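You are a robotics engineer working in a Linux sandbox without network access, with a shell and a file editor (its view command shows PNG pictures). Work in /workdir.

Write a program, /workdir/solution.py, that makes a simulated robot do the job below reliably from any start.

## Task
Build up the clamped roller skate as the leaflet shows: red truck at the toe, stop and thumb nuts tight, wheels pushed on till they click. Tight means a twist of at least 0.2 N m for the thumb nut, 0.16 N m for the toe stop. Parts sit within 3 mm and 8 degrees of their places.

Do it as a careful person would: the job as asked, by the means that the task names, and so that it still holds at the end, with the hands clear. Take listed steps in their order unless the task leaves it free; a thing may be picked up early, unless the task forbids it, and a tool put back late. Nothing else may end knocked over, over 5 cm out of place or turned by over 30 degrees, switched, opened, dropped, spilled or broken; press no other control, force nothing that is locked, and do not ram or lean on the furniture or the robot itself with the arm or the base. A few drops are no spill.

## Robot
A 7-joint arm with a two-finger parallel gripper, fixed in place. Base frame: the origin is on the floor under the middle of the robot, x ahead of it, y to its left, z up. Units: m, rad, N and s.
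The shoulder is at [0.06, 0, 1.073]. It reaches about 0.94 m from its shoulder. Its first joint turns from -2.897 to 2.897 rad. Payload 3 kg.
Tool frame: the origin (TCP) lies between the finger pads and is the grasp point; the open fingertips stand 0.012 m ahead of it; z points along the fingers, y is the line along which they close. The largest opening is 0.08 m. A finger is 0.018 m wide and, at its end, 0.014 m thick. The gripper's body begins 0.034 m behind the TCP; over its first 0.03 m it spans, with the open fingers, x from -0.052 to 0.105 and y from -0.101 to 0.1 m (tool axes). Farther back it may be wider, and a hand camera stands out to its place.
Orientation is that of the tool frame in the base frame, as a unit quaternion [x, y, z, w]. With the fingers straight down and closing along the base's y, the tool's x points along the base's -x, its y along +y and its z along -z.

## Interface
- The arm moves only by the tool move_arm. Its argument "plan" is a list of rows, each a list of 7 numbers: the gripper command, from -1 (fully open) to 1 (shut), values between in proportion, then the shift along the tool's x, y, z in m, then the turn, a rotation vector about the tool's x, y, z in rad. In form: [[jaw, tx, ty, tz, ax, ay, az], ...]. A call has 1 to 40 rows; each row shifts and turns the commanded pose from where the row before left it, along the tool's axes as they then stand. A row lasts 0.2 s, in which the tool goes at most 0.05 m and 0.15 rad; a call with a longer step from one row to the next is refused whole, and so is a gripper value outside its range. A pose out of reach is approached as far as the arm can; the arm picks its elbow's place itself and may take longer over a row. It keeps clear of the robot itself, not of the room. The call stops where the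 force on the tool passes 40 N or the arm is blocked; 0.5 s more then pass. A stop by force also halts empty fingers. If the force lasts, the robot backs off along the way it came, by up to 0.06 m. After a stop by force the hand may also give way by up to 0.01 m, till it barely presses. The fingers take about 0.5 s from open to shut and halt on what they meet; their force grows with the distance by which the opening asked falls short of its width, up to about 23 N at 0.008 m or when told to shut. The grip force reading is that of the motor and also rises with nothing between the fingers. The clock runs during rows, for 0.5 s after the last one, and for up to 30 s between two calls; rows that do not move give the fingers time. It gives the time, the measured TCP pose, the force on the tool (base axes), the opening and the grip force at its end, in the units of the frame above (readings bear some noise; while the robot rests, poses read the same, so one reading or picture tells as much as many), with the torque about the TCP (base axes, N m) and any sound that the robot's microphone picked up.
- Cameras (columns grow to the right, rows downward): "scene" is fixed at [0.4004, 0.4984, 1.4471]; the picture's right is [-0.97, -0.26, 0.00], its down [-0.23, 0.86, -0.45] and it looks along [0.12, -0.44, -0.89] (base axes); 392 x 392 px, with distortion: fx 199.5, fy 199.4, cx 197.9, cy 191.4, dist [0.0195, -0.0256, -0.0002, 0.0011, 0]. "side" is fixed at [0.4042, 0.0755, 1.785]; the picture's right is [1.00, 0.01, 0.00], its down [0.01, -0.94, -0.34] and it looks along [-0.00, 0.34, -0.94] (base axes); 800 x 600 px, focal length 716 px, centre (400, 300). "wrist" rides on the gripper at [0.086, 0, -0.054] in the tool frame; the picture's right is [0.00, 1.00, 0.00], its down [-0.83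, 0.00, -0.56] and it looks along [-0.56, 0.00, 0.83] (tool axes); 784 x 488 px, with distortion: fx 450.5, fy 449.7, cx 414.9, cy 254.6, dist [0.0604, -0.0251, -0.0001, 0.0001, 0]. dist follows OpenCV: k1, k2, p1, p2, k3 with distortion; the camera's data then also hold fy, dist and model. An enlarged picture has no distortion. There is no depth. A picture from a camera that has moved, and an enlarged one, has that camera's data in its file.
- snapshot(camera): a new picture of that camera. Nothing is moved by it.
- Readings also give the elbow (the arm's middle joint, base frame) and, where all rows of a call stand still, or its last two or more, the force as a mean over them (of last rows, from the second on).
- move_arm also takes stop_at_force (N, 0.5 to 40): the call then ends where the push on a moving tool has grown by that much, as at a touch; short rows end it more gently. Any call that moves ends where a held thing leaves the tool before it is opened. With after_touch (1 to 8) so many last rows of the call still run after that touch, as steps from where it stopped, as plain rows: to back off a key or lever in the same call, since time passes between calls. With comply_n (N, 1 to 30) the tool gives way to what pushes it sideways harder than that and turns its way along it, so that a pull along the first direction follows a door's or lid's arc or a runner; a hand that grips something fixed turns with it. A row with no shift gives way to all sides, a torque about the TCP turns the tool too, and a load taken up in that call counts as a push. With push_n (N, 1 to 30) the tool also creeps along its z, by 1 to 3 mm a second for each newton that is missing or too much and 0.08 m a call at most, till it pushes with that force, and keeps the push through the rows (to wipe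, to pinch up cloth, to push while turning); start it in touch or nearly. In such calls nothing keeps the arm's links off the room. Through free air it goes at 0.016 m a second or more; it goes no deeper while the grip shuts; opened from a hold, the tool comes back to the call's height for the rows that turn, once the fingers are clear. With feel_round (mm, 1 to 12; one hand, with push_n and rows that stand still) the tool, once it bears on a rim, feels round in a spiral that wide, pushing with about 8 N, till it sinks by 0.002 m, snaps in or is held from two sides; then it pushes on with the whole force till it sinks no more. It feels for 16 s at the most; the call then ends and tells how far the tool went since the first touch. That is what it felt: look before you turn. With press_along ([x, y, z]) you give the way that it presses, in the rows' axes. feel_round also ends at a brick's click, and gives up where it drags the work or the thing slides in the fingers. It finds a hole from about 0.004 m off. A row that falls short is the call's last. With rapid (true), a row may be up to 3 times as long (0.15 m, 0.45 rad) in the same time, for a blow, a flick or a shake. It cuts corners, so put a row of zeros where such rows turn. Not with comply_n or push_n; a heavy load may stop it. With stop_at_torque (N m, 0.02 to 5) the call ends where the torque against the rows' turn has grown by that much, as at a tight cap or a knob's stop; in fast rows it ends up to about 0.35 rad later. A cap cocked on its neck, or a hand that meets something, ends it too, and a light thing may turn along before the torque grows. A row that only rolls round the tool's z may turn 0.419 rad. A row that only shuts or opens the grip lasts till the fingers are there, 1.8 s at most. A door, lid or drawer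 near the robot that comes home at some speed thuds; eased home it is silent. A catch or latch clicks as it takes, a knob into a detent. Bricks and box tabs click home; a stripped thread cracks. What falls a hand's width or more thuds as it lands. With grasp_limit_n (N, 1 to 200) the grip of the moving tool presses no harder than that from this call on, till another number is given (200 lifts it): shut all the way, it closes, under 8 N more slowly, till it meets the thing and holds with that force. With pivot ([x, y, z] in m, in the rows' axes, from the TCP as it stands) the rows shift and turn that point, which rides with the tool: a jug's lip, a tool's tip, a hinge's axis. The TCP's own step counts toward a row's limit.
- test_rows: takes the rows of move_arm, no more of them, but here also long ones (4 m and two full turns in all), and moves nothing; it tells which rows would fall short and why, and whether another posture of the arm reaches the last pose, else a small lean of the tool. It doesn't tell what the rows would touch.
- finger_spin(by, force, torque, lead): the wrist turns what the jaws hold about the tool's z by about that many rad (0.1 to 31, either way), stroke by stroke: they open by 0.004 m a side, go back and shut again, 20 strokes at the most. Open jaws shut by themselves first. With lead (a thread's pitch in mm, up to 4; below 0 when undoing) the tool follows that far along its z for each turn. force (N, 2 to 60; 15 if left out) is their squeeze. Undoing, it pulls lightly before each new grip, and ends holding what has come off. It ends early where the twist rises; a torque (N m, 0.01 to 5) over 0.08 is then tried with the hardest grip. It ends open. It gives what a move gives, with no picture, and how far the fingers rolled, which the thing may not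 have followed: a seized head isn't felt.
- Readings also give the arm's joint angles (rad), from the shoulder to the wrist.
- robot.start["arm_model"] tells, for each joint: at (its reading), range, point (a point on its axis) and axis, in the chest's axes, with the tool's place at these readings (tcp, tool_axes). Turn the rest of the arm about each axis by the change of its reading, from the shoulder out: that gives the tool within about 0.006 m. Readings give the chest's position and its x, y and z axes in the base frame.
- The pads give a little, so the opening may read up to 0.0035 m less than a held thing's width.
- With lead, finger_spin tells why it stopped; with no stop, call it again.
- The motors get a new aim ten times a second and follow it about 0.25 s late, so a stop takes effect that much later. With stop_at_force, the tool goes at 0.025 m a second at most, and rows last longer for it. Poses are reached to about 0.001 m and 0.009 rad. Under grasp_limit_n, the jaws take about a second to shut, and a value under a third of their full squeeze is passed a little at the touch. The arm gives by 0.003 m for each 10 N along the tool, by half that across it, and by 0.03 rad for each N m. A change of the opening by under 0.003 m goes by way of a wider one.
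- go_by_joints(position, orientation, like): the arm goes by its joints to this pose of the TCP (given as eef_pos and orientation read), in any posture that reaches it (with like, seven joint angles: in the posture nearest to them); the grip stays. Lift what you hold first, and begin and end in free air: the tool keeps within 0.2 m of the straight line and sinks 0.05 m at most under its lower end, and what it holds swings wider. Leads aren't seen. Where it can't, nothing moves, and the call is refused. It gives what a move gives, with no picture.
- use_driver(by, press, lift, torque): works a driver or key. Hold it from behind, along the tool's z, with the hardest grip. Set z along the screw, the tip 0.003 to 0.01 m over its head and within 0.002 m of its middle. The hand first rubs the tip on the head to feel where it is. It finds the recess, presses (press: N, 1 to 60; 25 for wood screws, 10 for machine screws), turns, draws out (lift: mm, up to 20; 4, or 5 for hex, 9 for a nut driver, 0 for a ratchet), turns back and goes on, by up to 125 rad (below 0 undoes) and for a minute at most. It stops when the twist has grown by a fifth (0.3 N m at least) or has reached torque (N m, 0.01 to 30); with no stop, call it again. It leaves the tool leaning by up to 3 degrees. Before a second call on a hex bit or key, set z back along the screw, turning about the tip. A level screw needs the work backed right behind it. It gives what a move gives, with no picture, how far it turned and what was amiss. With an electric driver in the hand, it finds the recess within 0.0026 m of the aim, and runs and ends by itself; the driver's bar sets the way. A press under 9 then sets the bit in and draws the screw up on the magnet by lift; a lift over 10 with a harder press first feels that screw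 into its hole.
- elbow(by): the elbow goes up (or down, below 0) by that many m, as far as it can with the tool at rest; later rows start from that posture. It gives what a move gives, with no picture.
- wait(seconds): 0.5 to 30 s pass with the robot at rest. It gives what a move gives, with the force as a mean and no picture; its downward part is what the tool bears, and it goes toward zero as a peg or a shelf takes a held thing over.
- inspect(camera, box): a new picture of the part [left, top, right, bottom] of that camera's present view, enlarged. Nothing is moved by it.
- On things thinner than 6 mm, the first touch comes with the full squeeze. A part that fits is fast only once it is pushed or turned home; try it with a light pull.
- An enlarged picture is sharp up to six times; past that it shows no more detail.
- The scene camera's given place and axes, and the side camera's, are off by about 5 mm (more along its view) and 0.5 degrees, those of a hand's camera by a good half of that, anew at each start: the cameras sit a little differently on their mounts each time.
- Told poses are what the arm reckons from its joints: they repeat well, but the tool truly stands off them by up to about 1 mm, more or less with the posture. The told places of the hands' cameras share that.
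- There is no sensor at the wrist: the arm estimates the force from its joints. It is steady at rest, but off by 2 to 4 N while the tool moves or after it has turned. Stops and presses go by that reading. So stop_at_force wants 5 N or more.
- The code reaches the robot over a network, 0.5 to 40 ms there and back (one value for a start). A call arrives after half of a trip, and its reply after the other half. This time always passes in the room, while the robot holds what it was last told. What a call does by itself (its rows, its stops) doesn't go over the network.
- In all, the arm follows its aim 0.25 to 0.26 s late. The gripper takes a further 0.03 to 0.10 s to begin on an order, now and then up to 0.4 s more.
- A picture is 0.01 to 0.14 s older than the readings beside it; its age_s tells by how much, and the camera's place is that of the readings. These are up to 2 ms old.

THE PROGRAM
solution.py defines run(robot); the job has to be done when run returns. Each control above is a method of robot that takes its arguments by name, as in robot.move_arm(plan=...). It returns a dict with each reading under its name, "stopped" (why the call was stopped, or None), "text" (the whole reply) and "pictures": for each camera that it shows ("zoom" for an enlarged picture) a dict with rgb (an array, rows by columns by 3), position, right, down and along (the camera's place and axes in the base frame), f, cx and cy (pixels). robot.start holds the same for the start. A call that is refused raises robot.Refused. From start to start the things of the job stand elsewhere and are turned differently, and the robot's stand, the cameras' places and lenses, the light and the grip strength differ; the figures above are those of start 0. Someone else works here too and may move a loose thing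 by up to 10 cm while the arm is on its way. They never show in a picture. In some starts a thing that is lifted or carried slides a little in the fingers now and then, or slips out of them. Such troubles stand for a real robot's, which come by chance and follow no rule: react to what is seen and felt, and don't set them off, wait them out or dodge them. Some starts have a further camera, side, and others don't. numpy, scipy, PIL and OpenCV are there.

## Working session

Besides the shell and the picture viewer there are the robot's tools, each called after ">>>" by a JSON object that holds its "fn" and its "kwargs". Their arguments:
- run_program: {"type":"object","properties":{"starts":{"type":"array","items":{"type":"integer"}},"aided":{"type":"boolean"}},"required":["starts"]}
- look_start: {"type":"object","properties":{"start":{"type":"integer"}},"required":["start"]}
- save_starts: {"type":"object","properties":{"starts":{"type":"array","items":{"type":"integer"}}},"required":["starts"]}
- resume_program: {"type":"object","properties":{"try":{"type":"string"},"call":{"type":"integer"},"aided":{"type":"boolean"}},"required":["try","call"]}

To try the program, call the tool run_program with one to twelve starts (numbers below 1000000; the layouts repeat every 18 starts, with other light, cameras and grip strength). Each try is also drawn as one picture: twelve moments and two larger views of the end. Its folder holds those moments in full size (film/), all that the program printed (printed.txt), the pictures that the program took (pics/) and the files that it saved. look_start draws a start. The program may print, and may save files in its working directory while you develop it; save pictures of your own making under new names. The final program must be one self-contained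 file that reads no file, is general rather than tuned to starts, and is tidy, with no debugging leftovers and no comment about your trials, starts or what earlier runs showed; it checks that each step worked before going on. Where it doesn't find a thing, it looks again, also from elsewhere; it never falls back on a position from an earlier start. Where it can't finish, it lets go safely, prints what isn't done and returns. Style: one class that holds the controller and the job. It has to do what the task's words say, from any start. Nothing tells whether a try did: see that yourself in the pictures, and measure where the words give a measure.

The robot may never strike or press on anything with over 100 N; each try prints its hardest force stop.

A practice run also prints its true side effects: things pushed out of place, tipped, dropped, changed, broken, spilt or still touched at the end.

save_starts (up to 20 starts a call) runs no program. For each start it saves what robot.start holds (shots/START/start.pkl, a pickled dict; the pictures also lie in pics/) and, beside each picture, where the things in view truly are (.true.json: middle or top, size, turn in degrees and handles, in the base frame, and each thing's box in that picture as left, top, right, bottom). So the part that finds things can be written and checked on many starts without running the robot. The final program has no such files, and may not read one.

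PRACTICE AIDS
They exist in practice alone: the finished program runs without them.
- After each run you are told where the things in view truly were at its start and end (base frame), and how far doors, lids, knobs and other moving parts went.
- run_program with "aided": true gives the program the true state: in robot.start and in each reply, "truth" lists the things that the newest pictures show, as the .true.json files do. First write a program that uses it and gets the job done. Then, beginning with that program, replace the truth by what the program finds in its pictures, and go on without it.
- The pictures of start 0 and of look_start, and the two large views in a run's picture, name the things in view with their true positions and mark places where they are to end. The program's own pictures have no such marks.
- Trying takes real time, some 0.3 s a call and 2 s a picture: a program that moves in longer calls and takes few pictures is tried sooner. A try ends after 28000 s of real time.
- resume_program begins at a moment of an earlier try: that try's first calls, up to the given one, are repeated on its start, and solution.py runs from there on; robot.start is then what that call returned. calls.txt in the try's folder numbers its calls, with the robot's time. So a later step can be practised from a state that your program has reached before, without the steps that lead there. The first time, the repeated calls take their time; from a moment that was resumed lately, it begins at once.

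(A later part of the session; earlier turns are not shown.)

>>> {"fn": "run_program", "kwargs": {"starts": [9014,10803,10804,10805,10806,10807,10808,10809,10810,10811]}}

```text
start 9014: the program ran to its end; ended at 1814 s after 710 calls; force stops 0; side effects: none; picture: runs/035_start9014/film.png
truly, at the start (base frame, m): cushion washer middle [0.654, 0.063, 0.76], turned -87.0 degrees; blue barrel cushion middle [0.771, -0.165, 0.746], turned -171.0 degrees; silver skate truck middle [0.767, 0.003, 0.754], turned -175.0 degrees; yellow cone cushion middle [0.429, -0.05, 0.746], turned -50.0 degrees; cushion washer middle [0.652, 0.118, 0.76], turned -87.0 degrees; cushion washer middle [0.629, -0.273, 0.76], turned -90.0 degrees; blue barrel cushion middle [0.431, -0.17, 0.746], turned 98.0 degrees; red skate truck middle [0.705, -0.328, 0.771], turned -90.0 degrees; yellow cone cushion middle [0.779, -0.45, 0.746], turned 84.0 degrees; cushion washer middle [0.629, -0.328, 0.76], turned -90.0 degrees; thumb nut middle [0.585, 0.171, 0.756], turned -87.0 degrees; skate wheel middle [0.504, 0.152, 0.776], turned 3.0 degrees; skate wheel middle [0.508, 0.072, 0.776], turned 3.0 degrees; thumb nut middle [0.484, -0.487, 0.748], turned -91.0 degrees; skate wheel middle [0.483, -0.288, 0.776], turned 0.0 degrees; skate wheel middle [0.483, -0.368, 0.776], turned 0.0 degrees
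truly, at the end (base frame, m): cushion washer middle [0.566, -0.128, 0.882], turned -69.0 degrees; blue barrel cushion middle [0.66, -0.127, 0.89], turned -170.0 degrees; silver skate truck middle [0.55, -0.128, 0.9], turned 88.0 degrees; yellow cone cushion middle [0.659, -0.128, 0.909], turned -125.0 degrees; cushion washer middle [0.567, -0.128, 0.918], turned -96.0 degrees; cushion washer middle [0.66, -0.128, 0.882], turned -89.0 degrees; blue barrel cushion middle [0.566, -0.128, 0.89], turned 107.0 degrees; red skate truck middle [0.677, -0.128, 0.9], turned -90.0 degrees; yellow cone cushion middle [0.567, -0.128, 0.909], turned 76.0 degrees; cushion washer middle [0.659, -0.128, 0.918], turned -122.0 degrees; thumb nut middle [0.66, -0.128, 0.928], turned -109.0 degrees; skate wheel middle [0.541, -0.073, 0.914], turned -2.0 degrees; skate wheel middle [0.688, -0.072, 0.914], turned 0.0 degrees; thumb nut middle [0.566, -0.128, 0.928], turned -119.0 degrees; skate wheel middle [0.687, -0.183, 0.914], turned -157.0 degrees; skate wheel middle [0.537, -0.183, 0.914], turned -2.0 degrees
toe stop: the toe stop is no longer where it was
The skate is built up.

start 10803: the program ran to its end; ended at 1990 s after 832 calls; force stops 0; side effects: none; picture: runs/035_start10803/film.png
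truly, at the start (base frame, m): cushion washer middle [0.685, 0.354, 0.76], turned -90.0 degrees; blue barrel cushion middle [0.664, 0.56, 0.746], turned -139.0 degrees; silver skate truck middle [0.769, 0.311, 0.757], turned 61.0 degrees; yellow cone cushion middle [0.471, 0.19, 0.746], turned -18.0 degrees; cushion washer middle [0.685, 0.409, 0.76], turned -90.0 degrees; cushion washer middle [0.684, 0.078, 0.76], turned -92.0 degrees; blue barrel cushion middle [0.651, 0.164, 0.754], turned -58.0 degrees; red skate truck middle [0.767, 0.123, 0.757], turned -136.0 degrees; yellow cone cushion middle [0.763, -0.029, 0.754], turned -27.0 degrees; cushion washer middle [0.682, 0.023, 0.76], turned -92.0 degrees; thumb nut middle [0.651, 0.487, 0.756], turned 63.0 degrees; skate wheel middle [0.539, 0.45, 0.776], turned 0.0 degrees; skate wheel middle [0.539, 0.37, 0.776], turned 0.0 degrees; thumb nut middle [0.557, -0.093, 0.748], turned 77.0 degrees; skate wheel middle [0.537, 0.069, 0.776], turned -2.0 degrees; skate wheel middle [0.534, -0.011, 0.776], turned -2.0 degrees
truly, at the end (base frame, m): cushion washer middle [0.71, 0.222, 0.882], turned -79.0 degrees; blue barrel cushion middle [0.616, 0.222, 0.89], turned -147.0 degrees; silver skate truck middle [0.599, 0.222, 0.9], turned 90.0 degrees; yellow cone cushion middle [0.709, 0.223, 0.909], turned -39.0 degrees; cushion washer middle [0.709, 0.223, 0.918], turned -32.0 degrees; cushion washer middle [0.615, 0.222, 0.882], turned -95.0 degrees; blue barrel cushion middle [0.71, 0.222, 0.89], turned -58.0 degrees; red skate truck middle [0.726, 0.222, 0.9], turned -92.0 degrees; yellow cone cushion middle [0.616, 0.222, 0.909], turned -73.0 degrees; cushion washer middle [0.616, 0.222, 0.918], turned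 -98.0 degrees; thumb nut middle [0.71, 0.222, 0.928], turned 27.0 degrees; skate wheel middle [0.588, 0.277, 0.914], turned 0.0 degrees; skate wheel middle [0.739, 0.277, 0.914], turned -2.0 degrees; thumb nut middle [0.616, 0.222, 0.928], turned 57.0 degrees; skate wheel middle [0.735, 0.167, 0.914], turned -2.0 degrees; skate wheel middle [0.589, 0.167, 0.914], turned 0.0 degrees
looking round: stopped in row 10: the held thing left the tool; the commanded pose is now the measured one
blue cushion at the heel: the blue cushion is no longer where it was
silver truck at the heel: the silver truck is not in its place
yellow cushion at the heel: the yellow cushion is no longer where it was
The skate is built up.

start 10804: the program ran to its end; ended at 1794 s after 747 calls; force stops 0; side effects: none; picture: runs/035_start10804/film.png
truly, at the start (base frame, m): cushion washer middle [0.192, 0.571, 0.76], turned -4.0 degrees; blue barrel cushion middle [0.116, 0.616, 0.754], turned -16.0 degrees; silver skate truck middle [0.185, 0.721, 0.758], turned 122.0 degrees; yellow cone cushion middle [0.289, 0.654, 0.746], turned -75.0 degrees; cushion washer middle [0.138, 0.575, 0.76], turned -4.0 degrees; cushion washer middle [0.54, 0.564, 0.76], turned 7.0 degrees; blue barrel cushion middle [0.65, 0.512, 0.754], turned 79.0 degrees; red skate truck middle [0.585, 0.646, 0.771], turned 7.0 degrees; yellow cone cushion middle [0.316, 0.566, 0.754], turned 44.0 degrees; cushion washer middle [0.594, 0.571, 0.76], turned 7.0 degrees; thumb nut middle [0.109, 0.51, 0.756], turned -26.0 degrees; skate wheel middle [0.086, 0.433, 0.776], turned 86.0 degrees; skate wheel middle [0.166, 0.427, 0.776], turned 86.0 degrees; thumb nut middle [0.702, 0.465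, 0.751], turned -64.0 degrees; skate wheel middle [0.573, 0.421, 0.776], turned 97.0 degrees; skate wheel middle [0.652, 0.431, 0.776], turned 97.0 degrees
truly, at the end (base frame, m): cushion washer middle [0.379, 0.516, 0.882], turned 2.0 degrees; blue barrel cushion middle [0.378, 0.61, 0.89], turned -14.0 degrees; silver skate truck middle [0.379, 0.499, 0.9], turned 178.0 degrees; yellow cone cushion middle [0.378, 0.516, 0.909], turned -18.0 degrees; cushion washer middle [0.379, 0.516, 0.918], turned -6.0 degrees; cushion washer middle [0.378, 0.61, 0.882], turned 12.0 degrees; blue barrel cushion middle [0.379, 0.515, 0.89], turned 59.0 degrees; red skate truck middle [0.378, 0.626, 0.9], turned -1.0 degrees; yellow cone cushion middle [0.378, 0.609, 0.909], turned 86.0 degrees; cushion washer middle [0.378, 0.609, 0.918], turned -6.0 degrees; thumb nut middle [0.378, 0.61, 0.928], turned -47.0 degrees; skate wheel middle [0.323, 0.491, 0.914], turned 88.0 degrees; skate wheel middle [0.323, 0.638, 0.914], turned 89.0 degrees; thumb nut middle [0.378, 0.516, 0.928], turned -70.0 degrees; skate wheel middle [0.434, 0.636, 0.914], turned 89.0 degrees; skate wheel middle [0.434, 0.487, 0.914], turned 88.0 degrees
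blue cushion at the heel: stopped in row 10: the held thing left the tool; the commanded pose is now the measured one
silver truck at the heel: the silver truck cannot be made out in the fingers
The skate is built up.

start 10805: the program ran to its end; ended at 1552 s after 649 calls; force stops 0; side effects: none; picture: runs/035_start10805/film.png
truly, at the start (base frame, m): cushion washer middle [0.391, 0.531, 0.76], turned -41.0 degrees; blue barrel cushion middle [0.169, 0.421, 0.746], turned -64.0 degrees; silver skate truck middle [0.515, 0.529, 0.757], turned -157.0 degrees; yellow cone cushion middle [0.334, 0.282, 0.746], turned -160.0 degrees; cushion washer middle [0.349, 0.567, 0.76], turned -41.0 degrees; cushion washer middle [0.606, 0.297, 0.76], turned -44.0 degrees; blue barrel cushion middle [0.632, 0.35, 0.754], turned -34.0 degrees; red skate truck middle [0.698, 0.314, 0.771], turned -44.0 degrees; yellow cone cushion middle [0.658, 0.383, 0.754], turned 97.0 degrees; cushion washer middle [0.646, 0.259, 0.76], turned -44.0 degrees; thumb nut middle [0.291, 0.555, 0.756], turned 126.0 degrees; skate wheel middle [0.224, 0.482, 0.776], turned 49.0 degrees; skate wheel middle [0.284, 0.43, 0.776], turned 49.0 degrees; thumb nut middle [0.641, 0.085, 0.748], turned -78.0 degrees; skate wheel middle [0.516, 0.181, 0.776], turned 46.0 degrees; skate wheel middle [0.574, 0.126, 0.776], turned 46.0 degrees
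truly, at the end (base frame, m): cushion washer middle [0.456, 0.345, 0.882], turned -35.0 degrees; blue barrel cushion middle [0.455, 0.345, 0.89], turned -57.0 degrees; silver skate truck middle [0.444, 0.333, 0.9], turned 134.0 degrees; yellow cone cushion middle [0.456, 0.345, 0.909], turned -161.0 degrees; cushion washer middle [0.456, 0.345, 0.918], turned -84.0 degrees; cushion washer middle [0.522, 0.412, 0.882], turned -37.0 degrees; blue barrel cushion middle [0.522, 0.411, 0.89], turned -39.0 degrees; red skate truck middle [0.533, 0.423, 0.9], turned -46.0 degrees; yellow cone cushion middle [0.521, 0.411, 0.909], turned 37.0 degrees; cushion washer middle [0.521, 0.411, 0.918], turned -81.0 degrees; thumb nut middle [0.522, 0.412, 0.928], turned 105.0 degrees; skate wheel middle [0.397, 0.366, 0.914], turned 44.0 degrees; skate wheel middle [0.503, 0.471, 0.914], turned 44.0 degrees; thumb nut middle [0.455, 0.345, 0.928], turned -94.0 degrees; skate wheel middle [0.58, 0.391, 0.914], turned 42.0 degrees; skate wheel middle [0.474, 0.286, 0.914], turned -136.0 degrees
The skate is built up.

start 10806: the program ran to its end; ended at 1706 s after 736 calls; force stops 0; side effects: none; picture: runs/035_start10806/film.png
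truly, at the start (base frame, m): cushion washer middle [0.64, 0.042, 0.76], turned -75.0 degrees; blue barrel cushion middle [0.743, 0.187, 0.754], turned -38.0 degrees; silver skate truck middle [0.699, 0.115, 0.771], turned -75.0 degrees; yellow cone cushion middle [0.526, -0.026, 0.751], turned -75.0 degrees; cushion washer middle [0.626, 0.095, 0.76], turned -75.0 degrees; cushion washer middle [0.673, -0.279, 0.76], turned -95.0 degrees; blue barrel cushion middle [0.576, -0.502, 0.746], turned 15.0 degrees; red skate truck middle [0.744, -0.341, 0.771], turned -95.0 degrees; yellow cone cushion middle [0.79, -0.168, 0.746], turned 92.0 degrees; cushion washer middle [0.668, -0.334, 0.76], turned -95.0 degrees; thumb nut middle [0.576, 0.138, 0.756], turned -110.0 degrees; skate wheel middle [0.474, 0.095, 0.776], turned 15.0 degrees; skate wheel middle [0.495, 0.018, 0.776], turned 15.0 degrees; thumb nut middle [0.686, -0.515, 0.748], turned 130.0 degrees; skate wheel middle [0.526, -0.281, 0.776], turned -5.0 degrees; skate wheel middle [0.518, -0.361, 0.776], turned -5.0 degrees
truly, at the end (base frame, m): cushion washer middle [0.566, -0.128, 0.882], turned -71.0 degrees; blue barrel cushion middle [0.66, -0.128, 0.89], turned -63.0 degrees; silver skate truck middle [0.55, -0.128, 0.9], turned 88.0 degrees; yellow cone cushion middle [0.567, -0.128, 0.909], turned -20.0 degrees; cushion washer middle [0.567, -0.128, 0.918], turned -76.0 degrees; cushion washer middle [0.66, -0.128, 0.882], turned -102.0 degrees; blue barrel cushion middle [0.566, -0.128, 0.89], turned 7.0 degrees; red skate truck middle [0.676, -0.128, 0.9], turned -91.0 degrees; yellow cone cushion middle [0.659, -0.128, 0.909], turned 81.0 degrees; cushion washer middle [0.659, -0.128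, 0.918], turned -135.0 degrees; thumb nut middle [0.66, -0.128, 0.928], turned -121.0 degrees; skate wheel middle [0.541, -0.073, 0.914], turned -2.0 degrees; skate wheel middle [0.688, -0.073, 0.914], turned -1.0 degrees; thumb nut middle [0.566, -0.128, 0.928], turned 111.0 degrees; skate wheel middle [0.686, -0.184, 0.914], turned -1.0 degrees; skate wheel middle [0.537, -0.183, 0.914], turned 178.0 degrees
toe stop: the way to the toe stop is blocked
toe stop: stopped in row 8: the held thing left the tool; the commanded pose is now the measured one
The skate is built up.

start 10807: the program ran to its end; ended at 1549 s after 651 calls; force stops 0; side effects: none; picture: runs/035_start10807/film.png
truly, at the start (base frame, m): cushion washer middle [0.651, 0.145, 0.76], turned -84.0 degrees; blue barrel cushion middle [0.791, -0.047, 0.746], turned 105.0 degrees; silver skate truck middle [0.777, 0.169, 0.762], turned -175.0 degrees; yellow cone cushion middle [0.453, 0.075, 0.746], turned -174.0 degrees; cushion washer middle [0.645, 0.199, 0.76], turned -84.0 degrees; cushion washer middle [0.631, -0.195, 0.76], turned -84.0 degrees; blue barrel cushion middle [0.437, -0.135, 0.746], turned 73.0 degrees; red skate truck middle [0.712, -0.242, 0.771], turned -84.0 degrees; yellow cone cushion middle [0.575, -0.114, 0.746], turned 69.0 degrees; cushion washer middle [0.636, -0.249, 0.76], turned -84.0 degrees; thumb nut middle [0.531, 0.282, 0.751], turned -59.0 degrees; skate wheel middle [0.495, 0.224, 0.776], turned 6.0 degrees; skate wheel middle [0.504, 0.144, 0.776], turned 6.0 degrees; thumb nut middle [0.556, -0.303, 0.756], turned -48.0 degrees; skate wheel middle [0.487, -0.225, 0.776], turned 6.0 degrees; skate wheel middle [0.495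, -0.304, 0.776], turned 6.0 degrees
truly, at the end (base frame, m): cushion washer middle [0.566, -0.028, 0.882], turned -73.0 degrees; blue barrel cushion middle [0.66, -0.028, 0.89], turned 109.0 degrees; silver skate truck middle [0.55, -0.028, 0.9], turned 89.0 degrees; yellow cone cushion middle [0.567, -0.028, 0.909], turned 115.0 degrees; cushion washer middle [0.567, -0.028, 0.918], turned -79.0 degrees; cushion washer middle [0.66, -0.028, 0.882], turned -84.0 degrees; blue barrel cushion middle [0.565, -0.028, 0.89], turned 37.0 degrees; red skate truck middle [0.677, -0.028, 0.9], turned -91.0 degrees; yellow cone cushion middle [0.659, -0.028, 0.909], turned 129.0 degrees; cushion washer middle [0.66, -0.028, 0.918], turned -108.0 degrees; thumb nut middle [0.566, -0.028, 0.928], turned -88.0 degrees; skate wheel middle [0.54, 0.028, 0.914], turned -1.0 degrees; skate wheel middle [0.689, 0.027, 0.914], turned -1.0 degrees; thumb nut middle [0.66, -0.028, 0.928], turned -66.0 degrees; skate wheel middle [0.686, -0.083, 0.914], turned -2.0 degrees; skate wheel middle [0.538, -0.083, 0.914], turned 179.0 degrees
The skate is built up.

start 10808: the program ran to its end; ended at 1664 s after 648 calls; force stops 0; side effects: none; picture: runs/035_start10808/film.png
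truly, at the start (base frame, m): cushion washer middle [0.216, 0.594, 0.76], turned -52.0 degrees; blue barrel cushion middle [-0.006, 0.607, 0.751], turned -144.0 degrees; silver skate truck middle [0.296, 0.695, 0.762], turned 14.0 degrees; yellow cone cushion middle [0.39, 0.434, 0.746], turned 8.0 degrees; cushion washer middle [0.182, 0.637, 0.76], turned -52.0 degrees; cushion washer middle [0.436, 0.396, 0.76], turned -45.0 degrees; blue barrel cushion middle [0.511, 0.496, 0.754], turned -62.0 degrees; red skate truck middle [0.528, 0.411, 0.771], turned -45.0 degrees; yellow cone cushion middle [0.629, 0.453, 0.746], turned 92.0 degrees; cushion washer middle [0.474, 0.357, 0.76], turned -45.0 degrees; thumb nut middle [0.091, 0.655, 0.756], turned 60.0 degrees; skate wheel middle [0.042, 0.579, 0.776], turned 38.0 degrees; skate wheel middle [0.091, 0.516, 0.776], turned 38.0 degrees; thumb nut middle [0.585, 0.242, 0.748], turned 118.0 degrees; skate wheel middle [0.343, 0.282, 0.776], turned 45.0 degrees; skate wheel middle [0.399, 0.225, 0.776], turned 45.0 degrees
truly, at the end (base frame, m): cushion washer middle [0.345, 0.518, 0.882], turned -54.0 degrees; blue barrel cushion middle [0.279, 0.451, 0.89], turned -135.0 degrees; silver skate truck middle [0.268, 0.44, 0.9], turned 136.0 degrees; yellow cone cushion middle [0.344, 0.518, 0.909], turned 77.0 degrees; cushion washer middle [0.344, 0.517, 0.918], turned -83.0 degrees; cushion washer middle [0.278, 0.451, 0.882], turned -49.0 degrees; blue barrel cushion middle [0.344, 0.518, 0.89], turned -89.0 degrees; red skate truck middle [0.357, 0.53, 0.9], turned -46.0 degrees; yellow cone cushion middle [0.279, 0.451, 0.909], turned 43.0 degrees; cushion washer middle [0.279, 0.451, 0.918], turned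 -5.0 degrees; thumb nut middle [0.345, 0.518, 0.928], turned 32.0 degrees; skate wheel middle [0.22, 0.47, 0.914], turned -134.0 degrees; skate wheel middle [0.326, 0.577, 0.914], turned 44.0 degrees; thumb nut middle [0.279, 0.451, 0.928], turned 111.0 degrees; skate wheel middle [0.403, 0.497, 0.914], turned -136.0 degrees; skate wheel middle [0.3, 0.393, 0.914], turned -134.0 degrees
The skate is built up.

start 10809: the program ran to its end; ended at 1677 s after 717 calls; force stops 0; side effects: none; picture: runs/035_start10809/film.png
truly, at the start (base frame, m): cushion washer middle [0.506, 0.396, 0.76], turned -45.0 degrees; blue barrel cushion middle [0.312, 0.459, 0.746], turned 92.0 degrees; silver skate truck middle [0.683, 0.471, 0.754], turned 123.0 degrees; yellow cone cushion middle [0.446, 0.363, 0.754], turned -90.0 degrees; cushion washer middle [0.467, 0.435, 0.76], turned -45.0 degrees; cushion washer middle [0.694, 0.175, 0.76], turned -49.0 degrees; blue barrel cushion middle [0.559, 0.328, 0.754], turned 161.0 degrees; red skate truck middle [0.714, 0.248, 0.757], turned -81.0 degrees; yellow cone cushion middle [0.818, 0.109, 0.754], turned -164.0 degrees; cushion washer middle [0.73, 0.133, 0.76], turned -49.0 degrees; thumb nut middle [0.351, 0.428, 0.756], turned -169.0 degrees; skate wheel middle [0.336, 0.36, 0.776], turned 45.0 degrees; skate wheel middle [0.392, 0.303, 0.776], turned 45.0 degrees; thumb nut middle [0.831, 0.001, 0.748], turned -81.0 degrees; skate wheel middle [0.594, 0.067, 0.776], turned 41.0 degrees; skate wheel middle [0.647, 0.007, 0.776], turned 41.0 degrees
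truly, at the end (base frame, m): cushion washer middle [0.561, 0.239, 0.882], turned -38.0 degrees; blue barrel cushion middle [0.561, 0.239, 0.89], turned 98.0 degrees; silver skate truck middle [0.55, 0.227, 0.9], turned 135.0 degrees; yellow cone cushion middle [0.627, 0.305, 0.909], turned -79.0 degrees; cushion washer middle [0.562, 0.239, 0.918], turned -39.0 degrees; cushion washer middle [0.628, 0.306, 0.882], turned -40.0 degrees; blue barrel cushion middle [0.628, 0.306, 0.89], turned 152.0 degrees; red skate truck middle [0.639, 0.318, 0.9], turned -46.0 degrees; yellow cone cushion middle [0.562, 0.239, 0.909], turned 130.0 degrees; cushion washer middle [0.627, 0.305, 0.918], turned -110.0 degrees; thumb nut middle [0.628, 0.305, 0.928], turned 169.0 degrees; skate wheel middle [0.503, 0.258, 0.914], turned 46.0 degrees; skate wheel middle [0.609, 0.365, 0.914], turned 44.0 degrees; thumb nut middle [0.561, 0.239, 0.928], turned -102.0 degrees; skate wheel middle [0.685, 0.285, 0.914], turned 44.0 degrees; skate wheel middle [0.582, 0.18, 0.914], turned -135.0 degrees
silver truck at the heel: the silver truck is not in its place
The skate is built up.

start 10810: the program ran to its end; ended at 2255 s after 806 calls; force stops 0; side effects: none; picture: runs/035_start10810/film.png
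truly, at the start (base frame, m): cushion washer middle [0.463, 0.416, 0.76], turned -49.0 degrees; blue barrel cushion middle [0.391, 0.494, 0.754], turned -73.0 degrees; silver skate truck middle [0.535, 0.469, 0.762], turned -64.0 degrees; yellow cone cushion middle [0.49, 0.329, 0.746], turned 178.0 degrees; cushion washer middle [0.427, 0.458, 0.76], turned -49.0 degrees; cushion washer middle [0.732, 0.147, 0.76], turned -41.0 degrees; blue barrel cushion middle [0.773, -0.001, 0.754], turned 151.0 degrees; red skate truck middle [0.774, 0.312, 0.754], turned -81.0 degrees; yellow cone cushion middle [0.456, 0.278, 0.746], turned -128.0 degrees; cushion washer middle [0.773, 0.111, 0.76], turned -41.0 degrees; thumb nut middle [0.359, 0.463, 0.756], turned 141.0 degrees; skate wheel middle [0.291, 0.392, 0.776], turned 41.0 degrees; skate wheel middle [0.343, 0.332, 0.776], turned 41.0 degrees; thumb nut middle [0.734, 0.075, 0.756], turned -126.0 degrees; skate wheel middle [0.647, 0.027, 0.776], turned 49.0 degrees; skate wheel middle [0.707, -0.026, 0.776], turned 49.0 degrees
truly, at the end (base frame, m): cushion washer middle [0.628, 0.305, 0.882], turned -22.0 degrees; blue barrel cushion middle [0.628, 0.306, 0.89], turned -77.0 degrees; silver skate truck middle [0.55, 0.227, 0.9], turned 134.0 degrees; yellow cone cushion middle [0.627, 0.306, 0.909], turned 116.0 degrees; cushion washer middle [0.627, 0.305, 0.918], turned -131.0 degrees; cushion washer middle [0.562, 0.239, 0.918], turned -55.0 degrees; blue barrel cushion middle [0.562, 0.239, 0.89], turned 154.0 degrees; red skate truck middle [0.639, 0.317, 0.9], turned -46.0 degrees; yellow cone cushion middle [0.562, 0.239, 0.909], turned 158.0 degrees; cushion washer middle [0.561, 0.239, 0.882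], turned -75.0 degrees; thumb nut middle [0.561, 0.239, 0.928], turned 128.0 degrees; skate wheel middle [0.504, 0.26, 0.914], turned 44.0 degrees; skate wheel middle [0.609, 0.365, 0.914], turned 44.0 degrees; thumb nut middle [0.628, 0.305, 0.928], turned -155.0 degrees; skate wheel middle [0.686, 0.285, 0.914], turned -135.0 degrees; skate wheel middle [0.58, 0.179, 0.914], turned -135.0 degrees
washer at the toe: stopped in row 1: the held thing left the tool; the commanded pose is now the measured one
washer at the heel: the washer is no longer where it was
washer at the heel: the washer is no longer where it was
thumb nut at the toe: the thumb nut is not tight: it turns too hard, or the strokes slip, at about 0.28 N m
The skate is built up.

start 10811: the program ran to its end; ended at 1699 s after 728 calls; force stops 0; side effects: none; picture: runs/035_start10811/film.png
truly, at the start (base frame, m): cushion washer middle [0.668, 0.119, 0.76], turned -87.0 degrees; blue barrel cushion middle [0.537, -0.152, 0.75], turned -74.0 degrees; silver skate truck middle [0.74, 0.056, 0.754], turned -130.0 degrees; yellow cone cushion middle [0.555, 0.038, 0.746], turned -178.0 degrees; cushion washer middle [0.665, 0.174, 0.76], turned -87.0 degrees; cushion washer middle [0.638, -0.228, 0.76], turned -90.0 degrees; blue barrel cushion middle [0.704, -0.327, 0.754], turned -113.0 degrees; red skate truck middle [0.729, -0.161, 0.754], turned -89.0 degrees; yellow cone cushion middle [0.517, -0.394, 0.746], turned 19.0 degrees; cushion washer middle [0.638, -0.283, 0.76], turned -90.0 degrees; thumb nut middle [0.614, 0.186, 0.756], turned -159.0 degrees; skate wheel middle [0.518, 0.207, 0.776], turned 3.0 degrees; skate wheel middle [0.521, 0.127, 0.776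], turned 3.0 degrees; thumb nut middle [0.562, -0.45, 0.748], turned 78.0 degrees; skate wheel middle [0.492, -0.243, 0.776], turned 0.0 degrees; skate wheel middle [0.492, -0.323, 0.776], turned 0.0 degrees
truly, at the end (base frame, m): cushion washer middle [0.659, -0.077, 0.918], turned -108.0 degrees; blue barrel cushion middle [0.66, -0.077, 0.89], turned -79.0 degrees; silver skate truck middle [0.55, -0.078, 0.9], turned 89.0 degrees; yellow cone cushion middle [0.66, -0.077, 0.909], turned 123.0 degrees; cushion washer middle [0.567, -0.078, 0.918], turned -140.0 degrees; cushion washer middle [0.66, -0.078, 0.882], turned -89.0 degrees; blue barrel cushion middle [0.566, -0.078, 0.89], turned -114.0 degrees; red skate truck middle [0.676, -0.078, 0.9], turned -91.0 degrees; yellow cone cushion middle [0.567, -0.078, 0.909], turned -35.0 degrees; cushion washer middle [0.566, -0.077, 0.882], turned -70.0 degrees; thumb nut middle [0.66, -0.078, 0.928], turned 174.0 degrees; skate wheel middle [0.54, -0.022, 0.914], turned -1.0 degrees; skate wheel middle [0.689, -0.023, 0.914], turned -1.0 degrees; thumb nut middle [0.566, -0.078, 0.928], turned 66.0 degrees; skate wheel middle [0.686, -0.133, 0.914], turned -2.0 degrees; skate wheel middle [0.538, -0.133, 0.914], turned 179.0 degrees
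yellow cushion at the heel: the yellow cushion is no longer where it was
washer at the heel: the held thing left the tool; the commanded pose is now the measured one
The skate is built up.
```

```bash
cd /workdir; for d in runs/035_*; do echo "## $d $(tail -1 $d/log.txt)"; grep -n -B4 '^!!' $d/log.txt | cut -c1-170; done | head -130
```

```text
## runs/035_start10803 end call 832 t=1990 cpu=255
2-  001 locate TRUCK s0.56 c0.84 d[-0.5 -0.1  0.1] r2
3-  pick silver truck at [ 106.   89. -113.] t30 park22 on_hanger c1.2 lean 6/14 [90, -3, 4, -25, 35, 8, 0]
4-  002 pregrasp TRUCK s0.43 c0.00 d[ 0.8 -1.7  0.4] r[0. 0. 0.]
5-    #57 move_arm row 10: the held thing left the tool 
6:!! #57 stopped in row 10: the held thing left the tool; the commanded pose is
--
59-== 4 blue cushion at the heel call 247 t=641 cpu=153
60-  026 locate BARREL s0.60 c0.76 d[-0.6  0.3  1.4] r1
61-  pick blue cushion at [   0.  338. -123.] t0 c1.0 lean 15/15 [293, 15, 6, 0, 8, 0]
62-  027 pregrasp BARREL s0.02 c0.00 d[-0.1  0.1  0. ] r[0. 0. 0.]
63:!! #255 the blue cushion is no longer where it was
--
102-  entered 0.2 0.0
103-    #395 move_arm row 4: F grew 
104-  gave 1.7
105-  047 check TRUCK s0.40 c0.90 d[ 2.3 -0.3 -1.6] r[-1.  -2.4  0.7]
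106:!! #404 the silver truck is not in its place
--
124-== 8 yellow cushion at the heel call 466 t=1056 cpu=214
125-  057 locate CONE s0.71 c0.79 d[ 0.6 -0.8 -0.8] r6
126-  pick yellow cushion at [ 100. -252. -118.] t1 c0.9 lean 0/1 [185, 1, 8, 0, 7, 0]
127-  058 pregrasp CONE s0.12 c0.00 d[-0.3 -1.3  0.3] r[0. 0. 0.]
128:!! #474 the yellow cushion is no longer where it was
## runs/035_start10804 end call 747 t=1794 cpu=197
48-  021 locate BARREL s0.85 c0.86 d[ 0.6 -0.3 -1.7] r4
49-  pick blue cushion at [ -52. -272. -116.] t1 c0.7 lean 1/0 [45, 0, 6, 0, 7, 0]
50-  022 pregrasp BARREL s0.90 c0.00 d[-0.6 -0.2  0.2] r[0. 0. 0.]
51-    #183 move_arm row 10: the held thing left the tool thud
52:!! #183 stopped in row 10: the held thing left the tool; the commanded pose is
--
79-  pick silver truck at [ 159.  192. -113.] t40 c1.6 lean 11/29 [90, -22, 6, 20, 19, 7, 0]
80-  035 pregrasp TRUCK s0.49 c0.00 d[-0.5  0.2  0.2] r[0. 0. 0.]
81-  gap 15.8 of 15.9
82-  036 inhand TRUCK s0.30 c0.00 d[-1.  -0.7  3.7] r[-0.3  5.   1.3]
83:!! #290 the silver truck cannot be made out in the fingers
## runs/035_start10805 end call 649 t=1552 cpu=112
## runs/035_start10806 end call 736 t=1706 cpu=126
4-  pick toe stop at [  81. -328. -110.] t96 c2.9 lean 32/64 [215, -64, 0, 0, 8, 0]
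5-  002 pregrasp STOP s0.57 c0.00 d[ 0.5 -0.1 -0.1] r[0. 0. 0.]
6-    #40 move_arm row 14: F grew 
7-  short 10.1
8:!! #40 the way to the toe stop is blocked
--
12-  004 locate STOP s0.79 c0.86 d[-0.2  0.1 -0. ] r1
13-  pick toe stop at [  81. -328. -110.] t96 c2.8 lean 49/48 [301, 48, 0, 0, 7, 0]
14-  005 pregrasp STOP s0.81 c0.00 d[-0.  -0.3 -0.1] r[0. 0. 0.]
15-    #73 move_arm row 8: the held thing left the tool 
16:!! #73 stopped in row 8: the held thing left the tool; the commanded pose is 
## runs/035_start10807 end call 651 t=1549 cpu=115
## runs/035_start10808 end call 648 t=1664 cpu=102
## runs/035_start10809 end call 717 t=1677 cpu=146
81-  036 host SKATE s0.57 c0.00 d[ 0.2 -0.6  0.4] r[-0.1 -0.1  0. ]
82-  entered 0.2 0.0
83-  gave 3.2
84-  037 check TRUCK s0.53 c0.87 d[ 0.4 -0.7  3.1] r[-6.8 -9.8 -4.7]
85:!! #294 the silver truck is not in its place
## runs/035_start10810 end call 806 t=2255 cpu=136
23-  010 pregrasp WASHER s0.81 c0.00 d[-0.2  0.7  0.2] r[0. 0. 0.]
24-  gap 24.6 of 25.8
25-    #111 go_by_joints  thud
26-    #112 move_arm row 1: the held thing left the tool 
27:!! #112 stopped in row 1: the held thing left the tool; the commanded pose is 
--
127-  gave 0.8
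128-  056 check WASHER s0.68 c0.84 d[ 0.5 -0.2  2.3] r[-0.3  2.6 -0.2]
129-== 10 washer at the heel call 435 t=879 cpu=94
130-  057 locate WASHER s0.23 c0.91 d[ 1.3 -2.1 10.9] r53
131:!! #439 the washer is no longer where it was
132-== 10 washer at the heel call 439 t=887 cpu=95
133-  058 check WASHER s0.18 c0.20 d[0.  0.2 7.8] r[-0.5  1.5  0. ]
134-  survey 7+10 in 15 calls; low: 
135-  059 locate WASHER s0.15 c0.97 d[-9.   5.7 13.8] r162
136:!! #462 the washer is no longer where it was
--
159-  spun [ 0.7 -0.4  6.3] 41.6 ] | mean force: [1.93, -2.33, 1.29] | moment: [0.75, 0.27, 0.17] | finger_gap: 0.0416 | grip_force: 0.0 | joint angles: [0.628, 0.428, -0
160-  spun [-0.1  0.5  3.6] 41.6 .8] | mean force: [1.04, -2.93, 0.89] | moment: [0.7, 0.12, 0.29] | finger_gap: 0.0416 | grip_force: 0.2 | joint angles: [0.468, 0.433, 0
161-    #557 finger_spin it turns too hard, or the strokes slip, at about 0 
162-  spun [-0.   0.7  1.3] 41.2 ger_gap: 0.0412 | grip_force: 0.1 | joint angles: [0.504, 0.436, -0.012, 1.824, 0.012, 0.883, 1.285] | elbow: [0.2431, 0.1, 1.325] | ches
163:!! #559 the thumb nut is not tight: it turns too hard, or the strokes slip, at
## runs/035_start10811 end call 728 t=1699 cpu=129
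97-== 8 yellow cushion at the heel call 325 t=695 cpu=82
98-  044 locate CONE s0.92 c0.89 d[-0.8 -0.5 -0.4] r0
99-  pick yellow cushion at [ -97. -316. -124.] t0 c0.7 lean 0/0 [293, 0, 6, 0, 8, 0]
100-  045 pregrasp CONE s0.00 c0.00 d[0.1 1.2 0.1] r[0. 0. 0.]
101:!! #333 the yellow cushion is no longer where it was
--
128-  pick washer at [  53.  251. -109.] t0 c0.1 lean 0/0 [90, 0, 0, 0, 7, 0]
129-  058 pregrasp WASHER s0.84 c0.00 d[-0.6  0.4  0.1] r[0. 0. 0.]
130-  gap 24.4 of 25.8
131-    #436 go_by_joints the held thing left the tool thud
132:!! #436 the held thing left the tool; the commanded pose is now the measured o
## runs/035_start9014 end call 710 t=1814 cpu=118
2-== 0 toe stop call 31 t=47 cpu=39
3-  001 locate STOP s0.54 c0.92 d[ 1.5  0.3 -1.3] r5
4-  pick toe stop at [  39. -324. -113.] t1 c0.0 lean 1/0 [15, 0, 0, 0, 7, 0]
5-  002 pregrasp STOP s0.08 c0.00 d[ 0.1 -0.4 -0. ] r[0. 0. 0.]
6:!! #39 the toe stop is no longer where it was
```

```bash
cd /workdir; grep -n -A14 "thumb nut at the toe" runs/035_start10810/log.txt | cut -c1-520 | head -60; grep -h "spun" runs/035*/log.txt | sed 's/.*stopped/stopped/' | cut -c1-160 | sort | uniq -c | sort -rn | head -20
```

```text
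150:== 11 thumb nut at the toe call 514 t=1015 cpu=109
151-  066 locate NUT s0.65 c0.81 d[-0.  -0.3 -0. ] r1
152-  pick thumb nut at [ -42. -238. -115.] t0 c0.3 lean 1/1 [318, -1, 3, 0, 5, 0]
153-  067 pregrasp NUT s0.58 c0.00 d[-0.3 -0.4  0.3] r[0. 0. 0.]
154-  gap 26.2 of 26.4
155-  068 inhand NUT s0.59 c0.00 d[-0.1  0.2  0.5] r[-0.4  0.5  0.1]
156-  069 host SKATE s0.46 c0.00 d[-0.4 -0.3  0.2] r[-0.  -0.1  0. ]
157-    #537 move_arm row 6: F grew 
158-  entered -0.1 0.0
159-  spun [ 0.7 -0.4  6.3] 41.6 ] | mean force: [1.93, -2.33, 1.29] | moment: [0.75, 0.27, 0.17] | finger_gap: 0.0416 | grip_force: 0.0 | joint angles: [0.628, 0.428, -0.148, 1.833, 0.072, 0.876, 1.574] | elbow: [0.233, 0.1112, 1.327] | chest position: [-0.0001, 0.0001, 1.0729] | chest axes: [[1.0, 0.0, 0.0], [0.0, 1.0, 0.0], [0.0, 0.0, 1.0]] | fingers rolled: 14.992 | strokes: 6
160-  spun [-0.1  0.5  3.6] 41.6 .8] | mean force: [1.04, -2.93, 0.89] | moment: [0.7, 0.12, 0.29] | finger_gap: 0.0416 | grip_force: 0.2 | joint angles: [0.468, 0.433, 0.03, 1.824, -0.019, 0.887, 0.935] | elbow: [0.244, 0.096, 1.3253] | chest position: [-0.0001, 0.0001, 1.0729] | chest axes: [[1.0, 0.0, 0.0], [0.0, 1.0, 0.0], [0.0, 0.0, 1.0]] | fingers rolled: 14.992 | strokes: 6
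161-    #557 finger_spin it turns too hard, or the strokes slip, at about 0 
162-  spun [-0.   0.7  1.3] 41.2 ger_gap: 0.0412 | grip_force: 0.1 | joint angles: [0.504, 0.436, -0.012, 1.824, 0.012, 0.883, 1.285] | elbow: [0.2431, 0.1, 1.325] | chest position: [-0.0001, 0.0001, 1.0729] | chest axes: [[1.0, 0.0, 0.0], [0.0, 1.0, 0.0], [0.0, 0.0, 1.0]] | fingers rolled: 9.599 | strokes: 5 | stopped: it turns too hard, or the strokes slip, at about 0.28 N m
163-!! #559 the thumb nut is not tight: it turns too hard, or the strokes slip, at
164:== 11 thumb nut at the toe call 559 t=1232 cpu=112
165-  070 check NUT s0.49 c0.92 d[-0.2 -0.1  1.3] r[0.3 1.  0.3]
166-  survey 5+12 in 15 calls; low: 
167-  spun [0.4 0.1 2.1] 40.3  | mean force: [-0.06, -4.82, 1.31] | moment: [0.96, 0.09, 0.03] | finger_gap: 0.0403 | grip_force: 0.1 | joint angles: [0.621, 0.438, -0.14, 1.824, 0.065, 0.887, 1.562] | elbow: [0.236, 0.1121, 1.3239] | chest position: [-0.0001, 0.0001, 1.0729] | chest axes: [[1.0, 0.0, 0.0], [0.0, 1.0, 0.0], [0.0, 0.0, 1.0]] | fingers rolled: 14.992 | strokes: 6
168-  spun [-0.2  0.6  2.3] 41.6  | mean force: [1.26, -3.82, -0.74] | moment: [0.57, 0.24, 0.27] | finger_gap: 0.0416 | grip_force: 0.1 | joint angles: [0.466, 0.435, 0.031, 1.824, -0.017, 0.885, 0.934] | elbow: [0.244, 0.0958, 1.325] | chest position: [-0.0001, 0.0001, 1.0729] | chest axes: [[1.0, 0.0, 0.0], [0.0, 1.0, 0.0], [0.0, 0.0, 1.0]] | fingers rolled: 14.992 | strokes: 6
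169-  spun [-0.   0.6  3.9] 41.6 ] | mean force: [0.77, -3.49, -0.26] | moment: [0.89, 0.18, 0.16] | finger_gap: 0.0416 | grip_force: 0.1 | joint angles: [0.576, 0.431, -0.091, 1.829, 0.052, 0.88, 1.778] | elbow: [0.237, 0.1059, 1.326] | chest position: [-0.0001, 0.0001, 1.0729] | chest axes: [[1.0, 0.0, 0.0], [0.0, 1.0, 0.0], [0.0, 0.0, 1.0]] | fingers rolled: 13.439 | strokes: 5
170-  spun [-0.9  1.1  2.6] 40.7 0] | mean force: [0.81, -3.97, 0.36] | moment: [0.73, 0.06, 0.22] | finger_gap: 0.0407 | grip_force: 0.0 | joint angles: [0.578, 0.433, -0.091, 1.826, 0.044, 0.887, 1.798] | elbow: [0.238, 0.107, 1.325] | chest position: [-0.0001, 0.0001, 1.0729] | chest axes: [[1.0, 0.0, 0.0], [0.0, 1.0, 0.0], [0.0, 0.0, 1.0]] | fingers rolled: 12.566 | strokes: 7
171-  spun [0.6 0.2 4.3] 40.1  | mean force: [1.14, -2.77, 1.74] | moment: [0.58, 0.15, 0.2] | finger_gap: 0.0401 | grip_force: 0.0 | joint angles: [0.482, 0.429, 0.014, 1.827, -0.019, 0.881, 1.154] | elbow: [0.2419, 0.0969, 1.3259] | chest position: [-0.0001, 0.0001, 1.0729] | chest axes: [[1.0, 0.0, 0.0], [0.0, 1.0, 0.0], [0.0, 0.0, 1.0]] | fingers rolled: 14.992 | strokes: 6
172-  spun [-0.2  0.6  6.1] 41.2 mean force: [-0.83, -2.8, 0.88] | moment: [0.52, -0.02, -0.12] | finger_gap: 0.0412 | grip_force: 0.1 | joint angles: [0.38, 0.429, 0.126, 1.826, -0.068, 0.89, 0.492] | elbow: [0.2481, 0.0859, 1.3258] | chest position: [-0.0001, 0.0001, 1.0729] | chest axes: [[1.0, 0.0, 0.0], [0.0, 1.0, 0.0], [0.0, 0.0, 1.0]] | fingers rolled: 14.992 | strokes: 6
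173-  spun [0.6 0.8 3. ] 41.6 ] | mean force: [0.3, -1.11, 1.61] | moment: [0.25, 0.35, 0.02] | finger_gap: 0.0416 | grip_force: 0.1 | joint angles: [0.279, 0.447, 0.236, 1.817, -0.12, 0.897, -0.173] | elbow: [0.2561, 0.0762, 1.323] | chest position: [-0.0001, 0.0001, 1.0729] | chest axes: [[1.0, 0.0, 0.0], [0.0, 1.0, 0.0], [0.0, 0.0, 1.0]] | fingers rolled: 14.992 | strokes: 6
174-    #612 finger_spin the twist at the wrist rose to the torque asked fo 
175-  spun [0.1 0.3 2.4] 41.4  | finger_gap: 0.0414 | grip_force: 0.0 | joint angles: [0.239, 0.449, 0.283, 1.822, -0.157, 0.892, -0.461] | elbow: [0.257, 0.0722, 1.323] | chest position: [-0.0001, 0.0001, 1.0729] | chest axes: [[1.0, 0.0, 0.0], [0.0, 1.0, 0.0], [0.0, 0.0, 1.0]] | fingers rolled: 2.81 | strokes: 4 | stopped: the twist at the wrist rose to the torque asked for
176-  071 check NUT s0.53 c0.92 d[ 0.1 -0.1  0.9] r[0.4 0.  1.4]
177-== 12 thumb nut at the heel call 618 t=1780 cpu=116
178-  072 locate NUT s0.64 c0.78 d[ 0.2 -0.8  0.7] r1
     30 stopped: the twist at the wrist rose to the torque asked for
      1 stopped: it turns too hard, or the strokes slip, at about 0.28 N m
      1   spun [0.6 0.8 3. ] 41.6 ] | mean force: [0.3, -1.11, 1.61] | moment: [0.25, 0.35, 0.02] | finger_gap: 0.0416 | grip_force: 0.1 | joint angles: [0.279, 0.447, 
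      1   spun [0.6 0.2 4.3] 40.1  | mean force: [1.14, -2.77, 1.74] | moment: [0.58, 0.15, 0.2] | finger_gap: 0.0401 | grip_force: 0.0 | joint angles: [0.482, 0.429, 0
      1   spun [0.4 0.4 5. ] 40.9 ] | mean force: [0.62, 0.82, 0.59] | moment: [0.06, 0.82, -0.07] | finger_gap: 0.0409 | grip_force: 0.0 | joint angles: [0.286, 0.393,
      1   spun [0.4 0.1 2.1] 40.3  | mean force: [-0.06, -4.82, 1.31] | moment: [0.96, 0.09, 0.03] | finger_gap: 0.0403 | grip_force: 0.1 | joint angles: [0.621, 0.438,
      1   spun [0.3 0.4 0.7] 39.6 3] | mean force: [3.2, -1.39, -0.29] | moment: [0.34, 0.0, -0.08] | finger_gap: 0.0396 | grip_force: 0.0 | joint angles: [0.949, 0.564
      1   spun [0.2 0.9 3.3] 41.6 .4] | mean force: [-0.85, -0.72, -0.63] | moment: [-0.1, -0.28, 0.09] | finger_gap: 0.0416 | grip_force: 0.0 | joint angles: [0.791, 0
      1   spun [0.2 0.9 2.8] 41.6 , 1.2] | mean force: [0.08, 0.2, 1.07] | moment: [-0.11, 0.0, 0.05] | finger_gap: 0.0416 | grip_force: 0.0 | joint angles: [0.639, 0.0
      1   spun [0.2 0.9 0.9] 41.9 8] | mean force: [0.43, -0.37, -0.63] | moment: [0.03, -0.07, -0.11] | finger_gap: 0.0419 | grip_force: 0.0 | joint angles: [0.668, 0.
      1   spun [0.2 0.8 6. ] 57.1 , 1.3] | mean force: [1.63, -1.83, 1.4] | moment: [-0.03, -0.12, -0.15] | finger_gap: 0.0571 | grip_force: 0.0 | joint angles: [1.068,
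      1   spun [0.2 0.6 2.1] 40.3 ] | mean force: [1.33, -5.22, -1.09] | moment: [1.1, 0.11, 0.21] | finger_gap: 0.0403 | grip_force: 0.1 | joint angles: [0.351, 0.202,
      1   spun [0.2 0.2 5.7] 57.4 1] | mean force: [2.29, -1.1, 2.01] | moment: [0.03, 0.21, -0.05] | finger_gap: 0.0574 | grip_force: 0.0 | joint angles: [1.182, 0.834
      1   spun [0.2 0.  6.5] 57.1 2] | mean force: [0.41, -1.5, 0.33] | moment: [0.43, 0.69, 0.12] | finger_gap: 0.0571 | grip_force: 0.0 | joint angles: [0.122, 0.627,
      1   spun [0.1 1.1 5. ] 40.5  | mean force: [2.4, -4.72, -0.8] | moment: [1.41, 0.08, 0.26] | finger_gap: 0.0405 | grip_force: 0.1 | joint angles: [0.464, 0.195, -
      1   spun [0.1 0.1 5.6] 57.3 ] | mean force: [2.73, -3.89, 3.27] | moment: [0.72, 0.24, 0.39] | finger_gap: 0.0573 | grip_force: 0.1 | joint angles: [0.681, 0.684,
      1   spun [0.  0.5 3.7] 40.4 0.3] | mean force: [-0.38, 0.44, 0.1] | moment: [0.11, 0.59, 0.05] | finger_gap: 0.0404 | grip_force: 0.0 | joint angles: [0.215, 0.38
      1   spun [0.  0.3 2.5] 40.4 0] | mean force: [2.8, -0.47, -0.92] | moment: [-0.01, 0.34, -0.05] | finger_gap: 0.0404 | grip_force: 0.1 | joint angles: [0.01, 0.08
      1   spun [-1.2  0.2  2.6] 40.3 .4] | mean force: [4.05, -1.72, -1.47] | moment: [0.13, 0.42, 0.01] | finger_gap: 0.0403 | grip_force: 0.1 | joint angles: [0.784, 
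      1   spun [-1.   1.5  5.6] 41.8 7] | mean force: [3.09, -0.13, 0.14] | moment: [0.09, 0.15, -0.35] | finger_gap: 0.0418 | grip_force: 0.1 | joint angles: [0.215, 0
```

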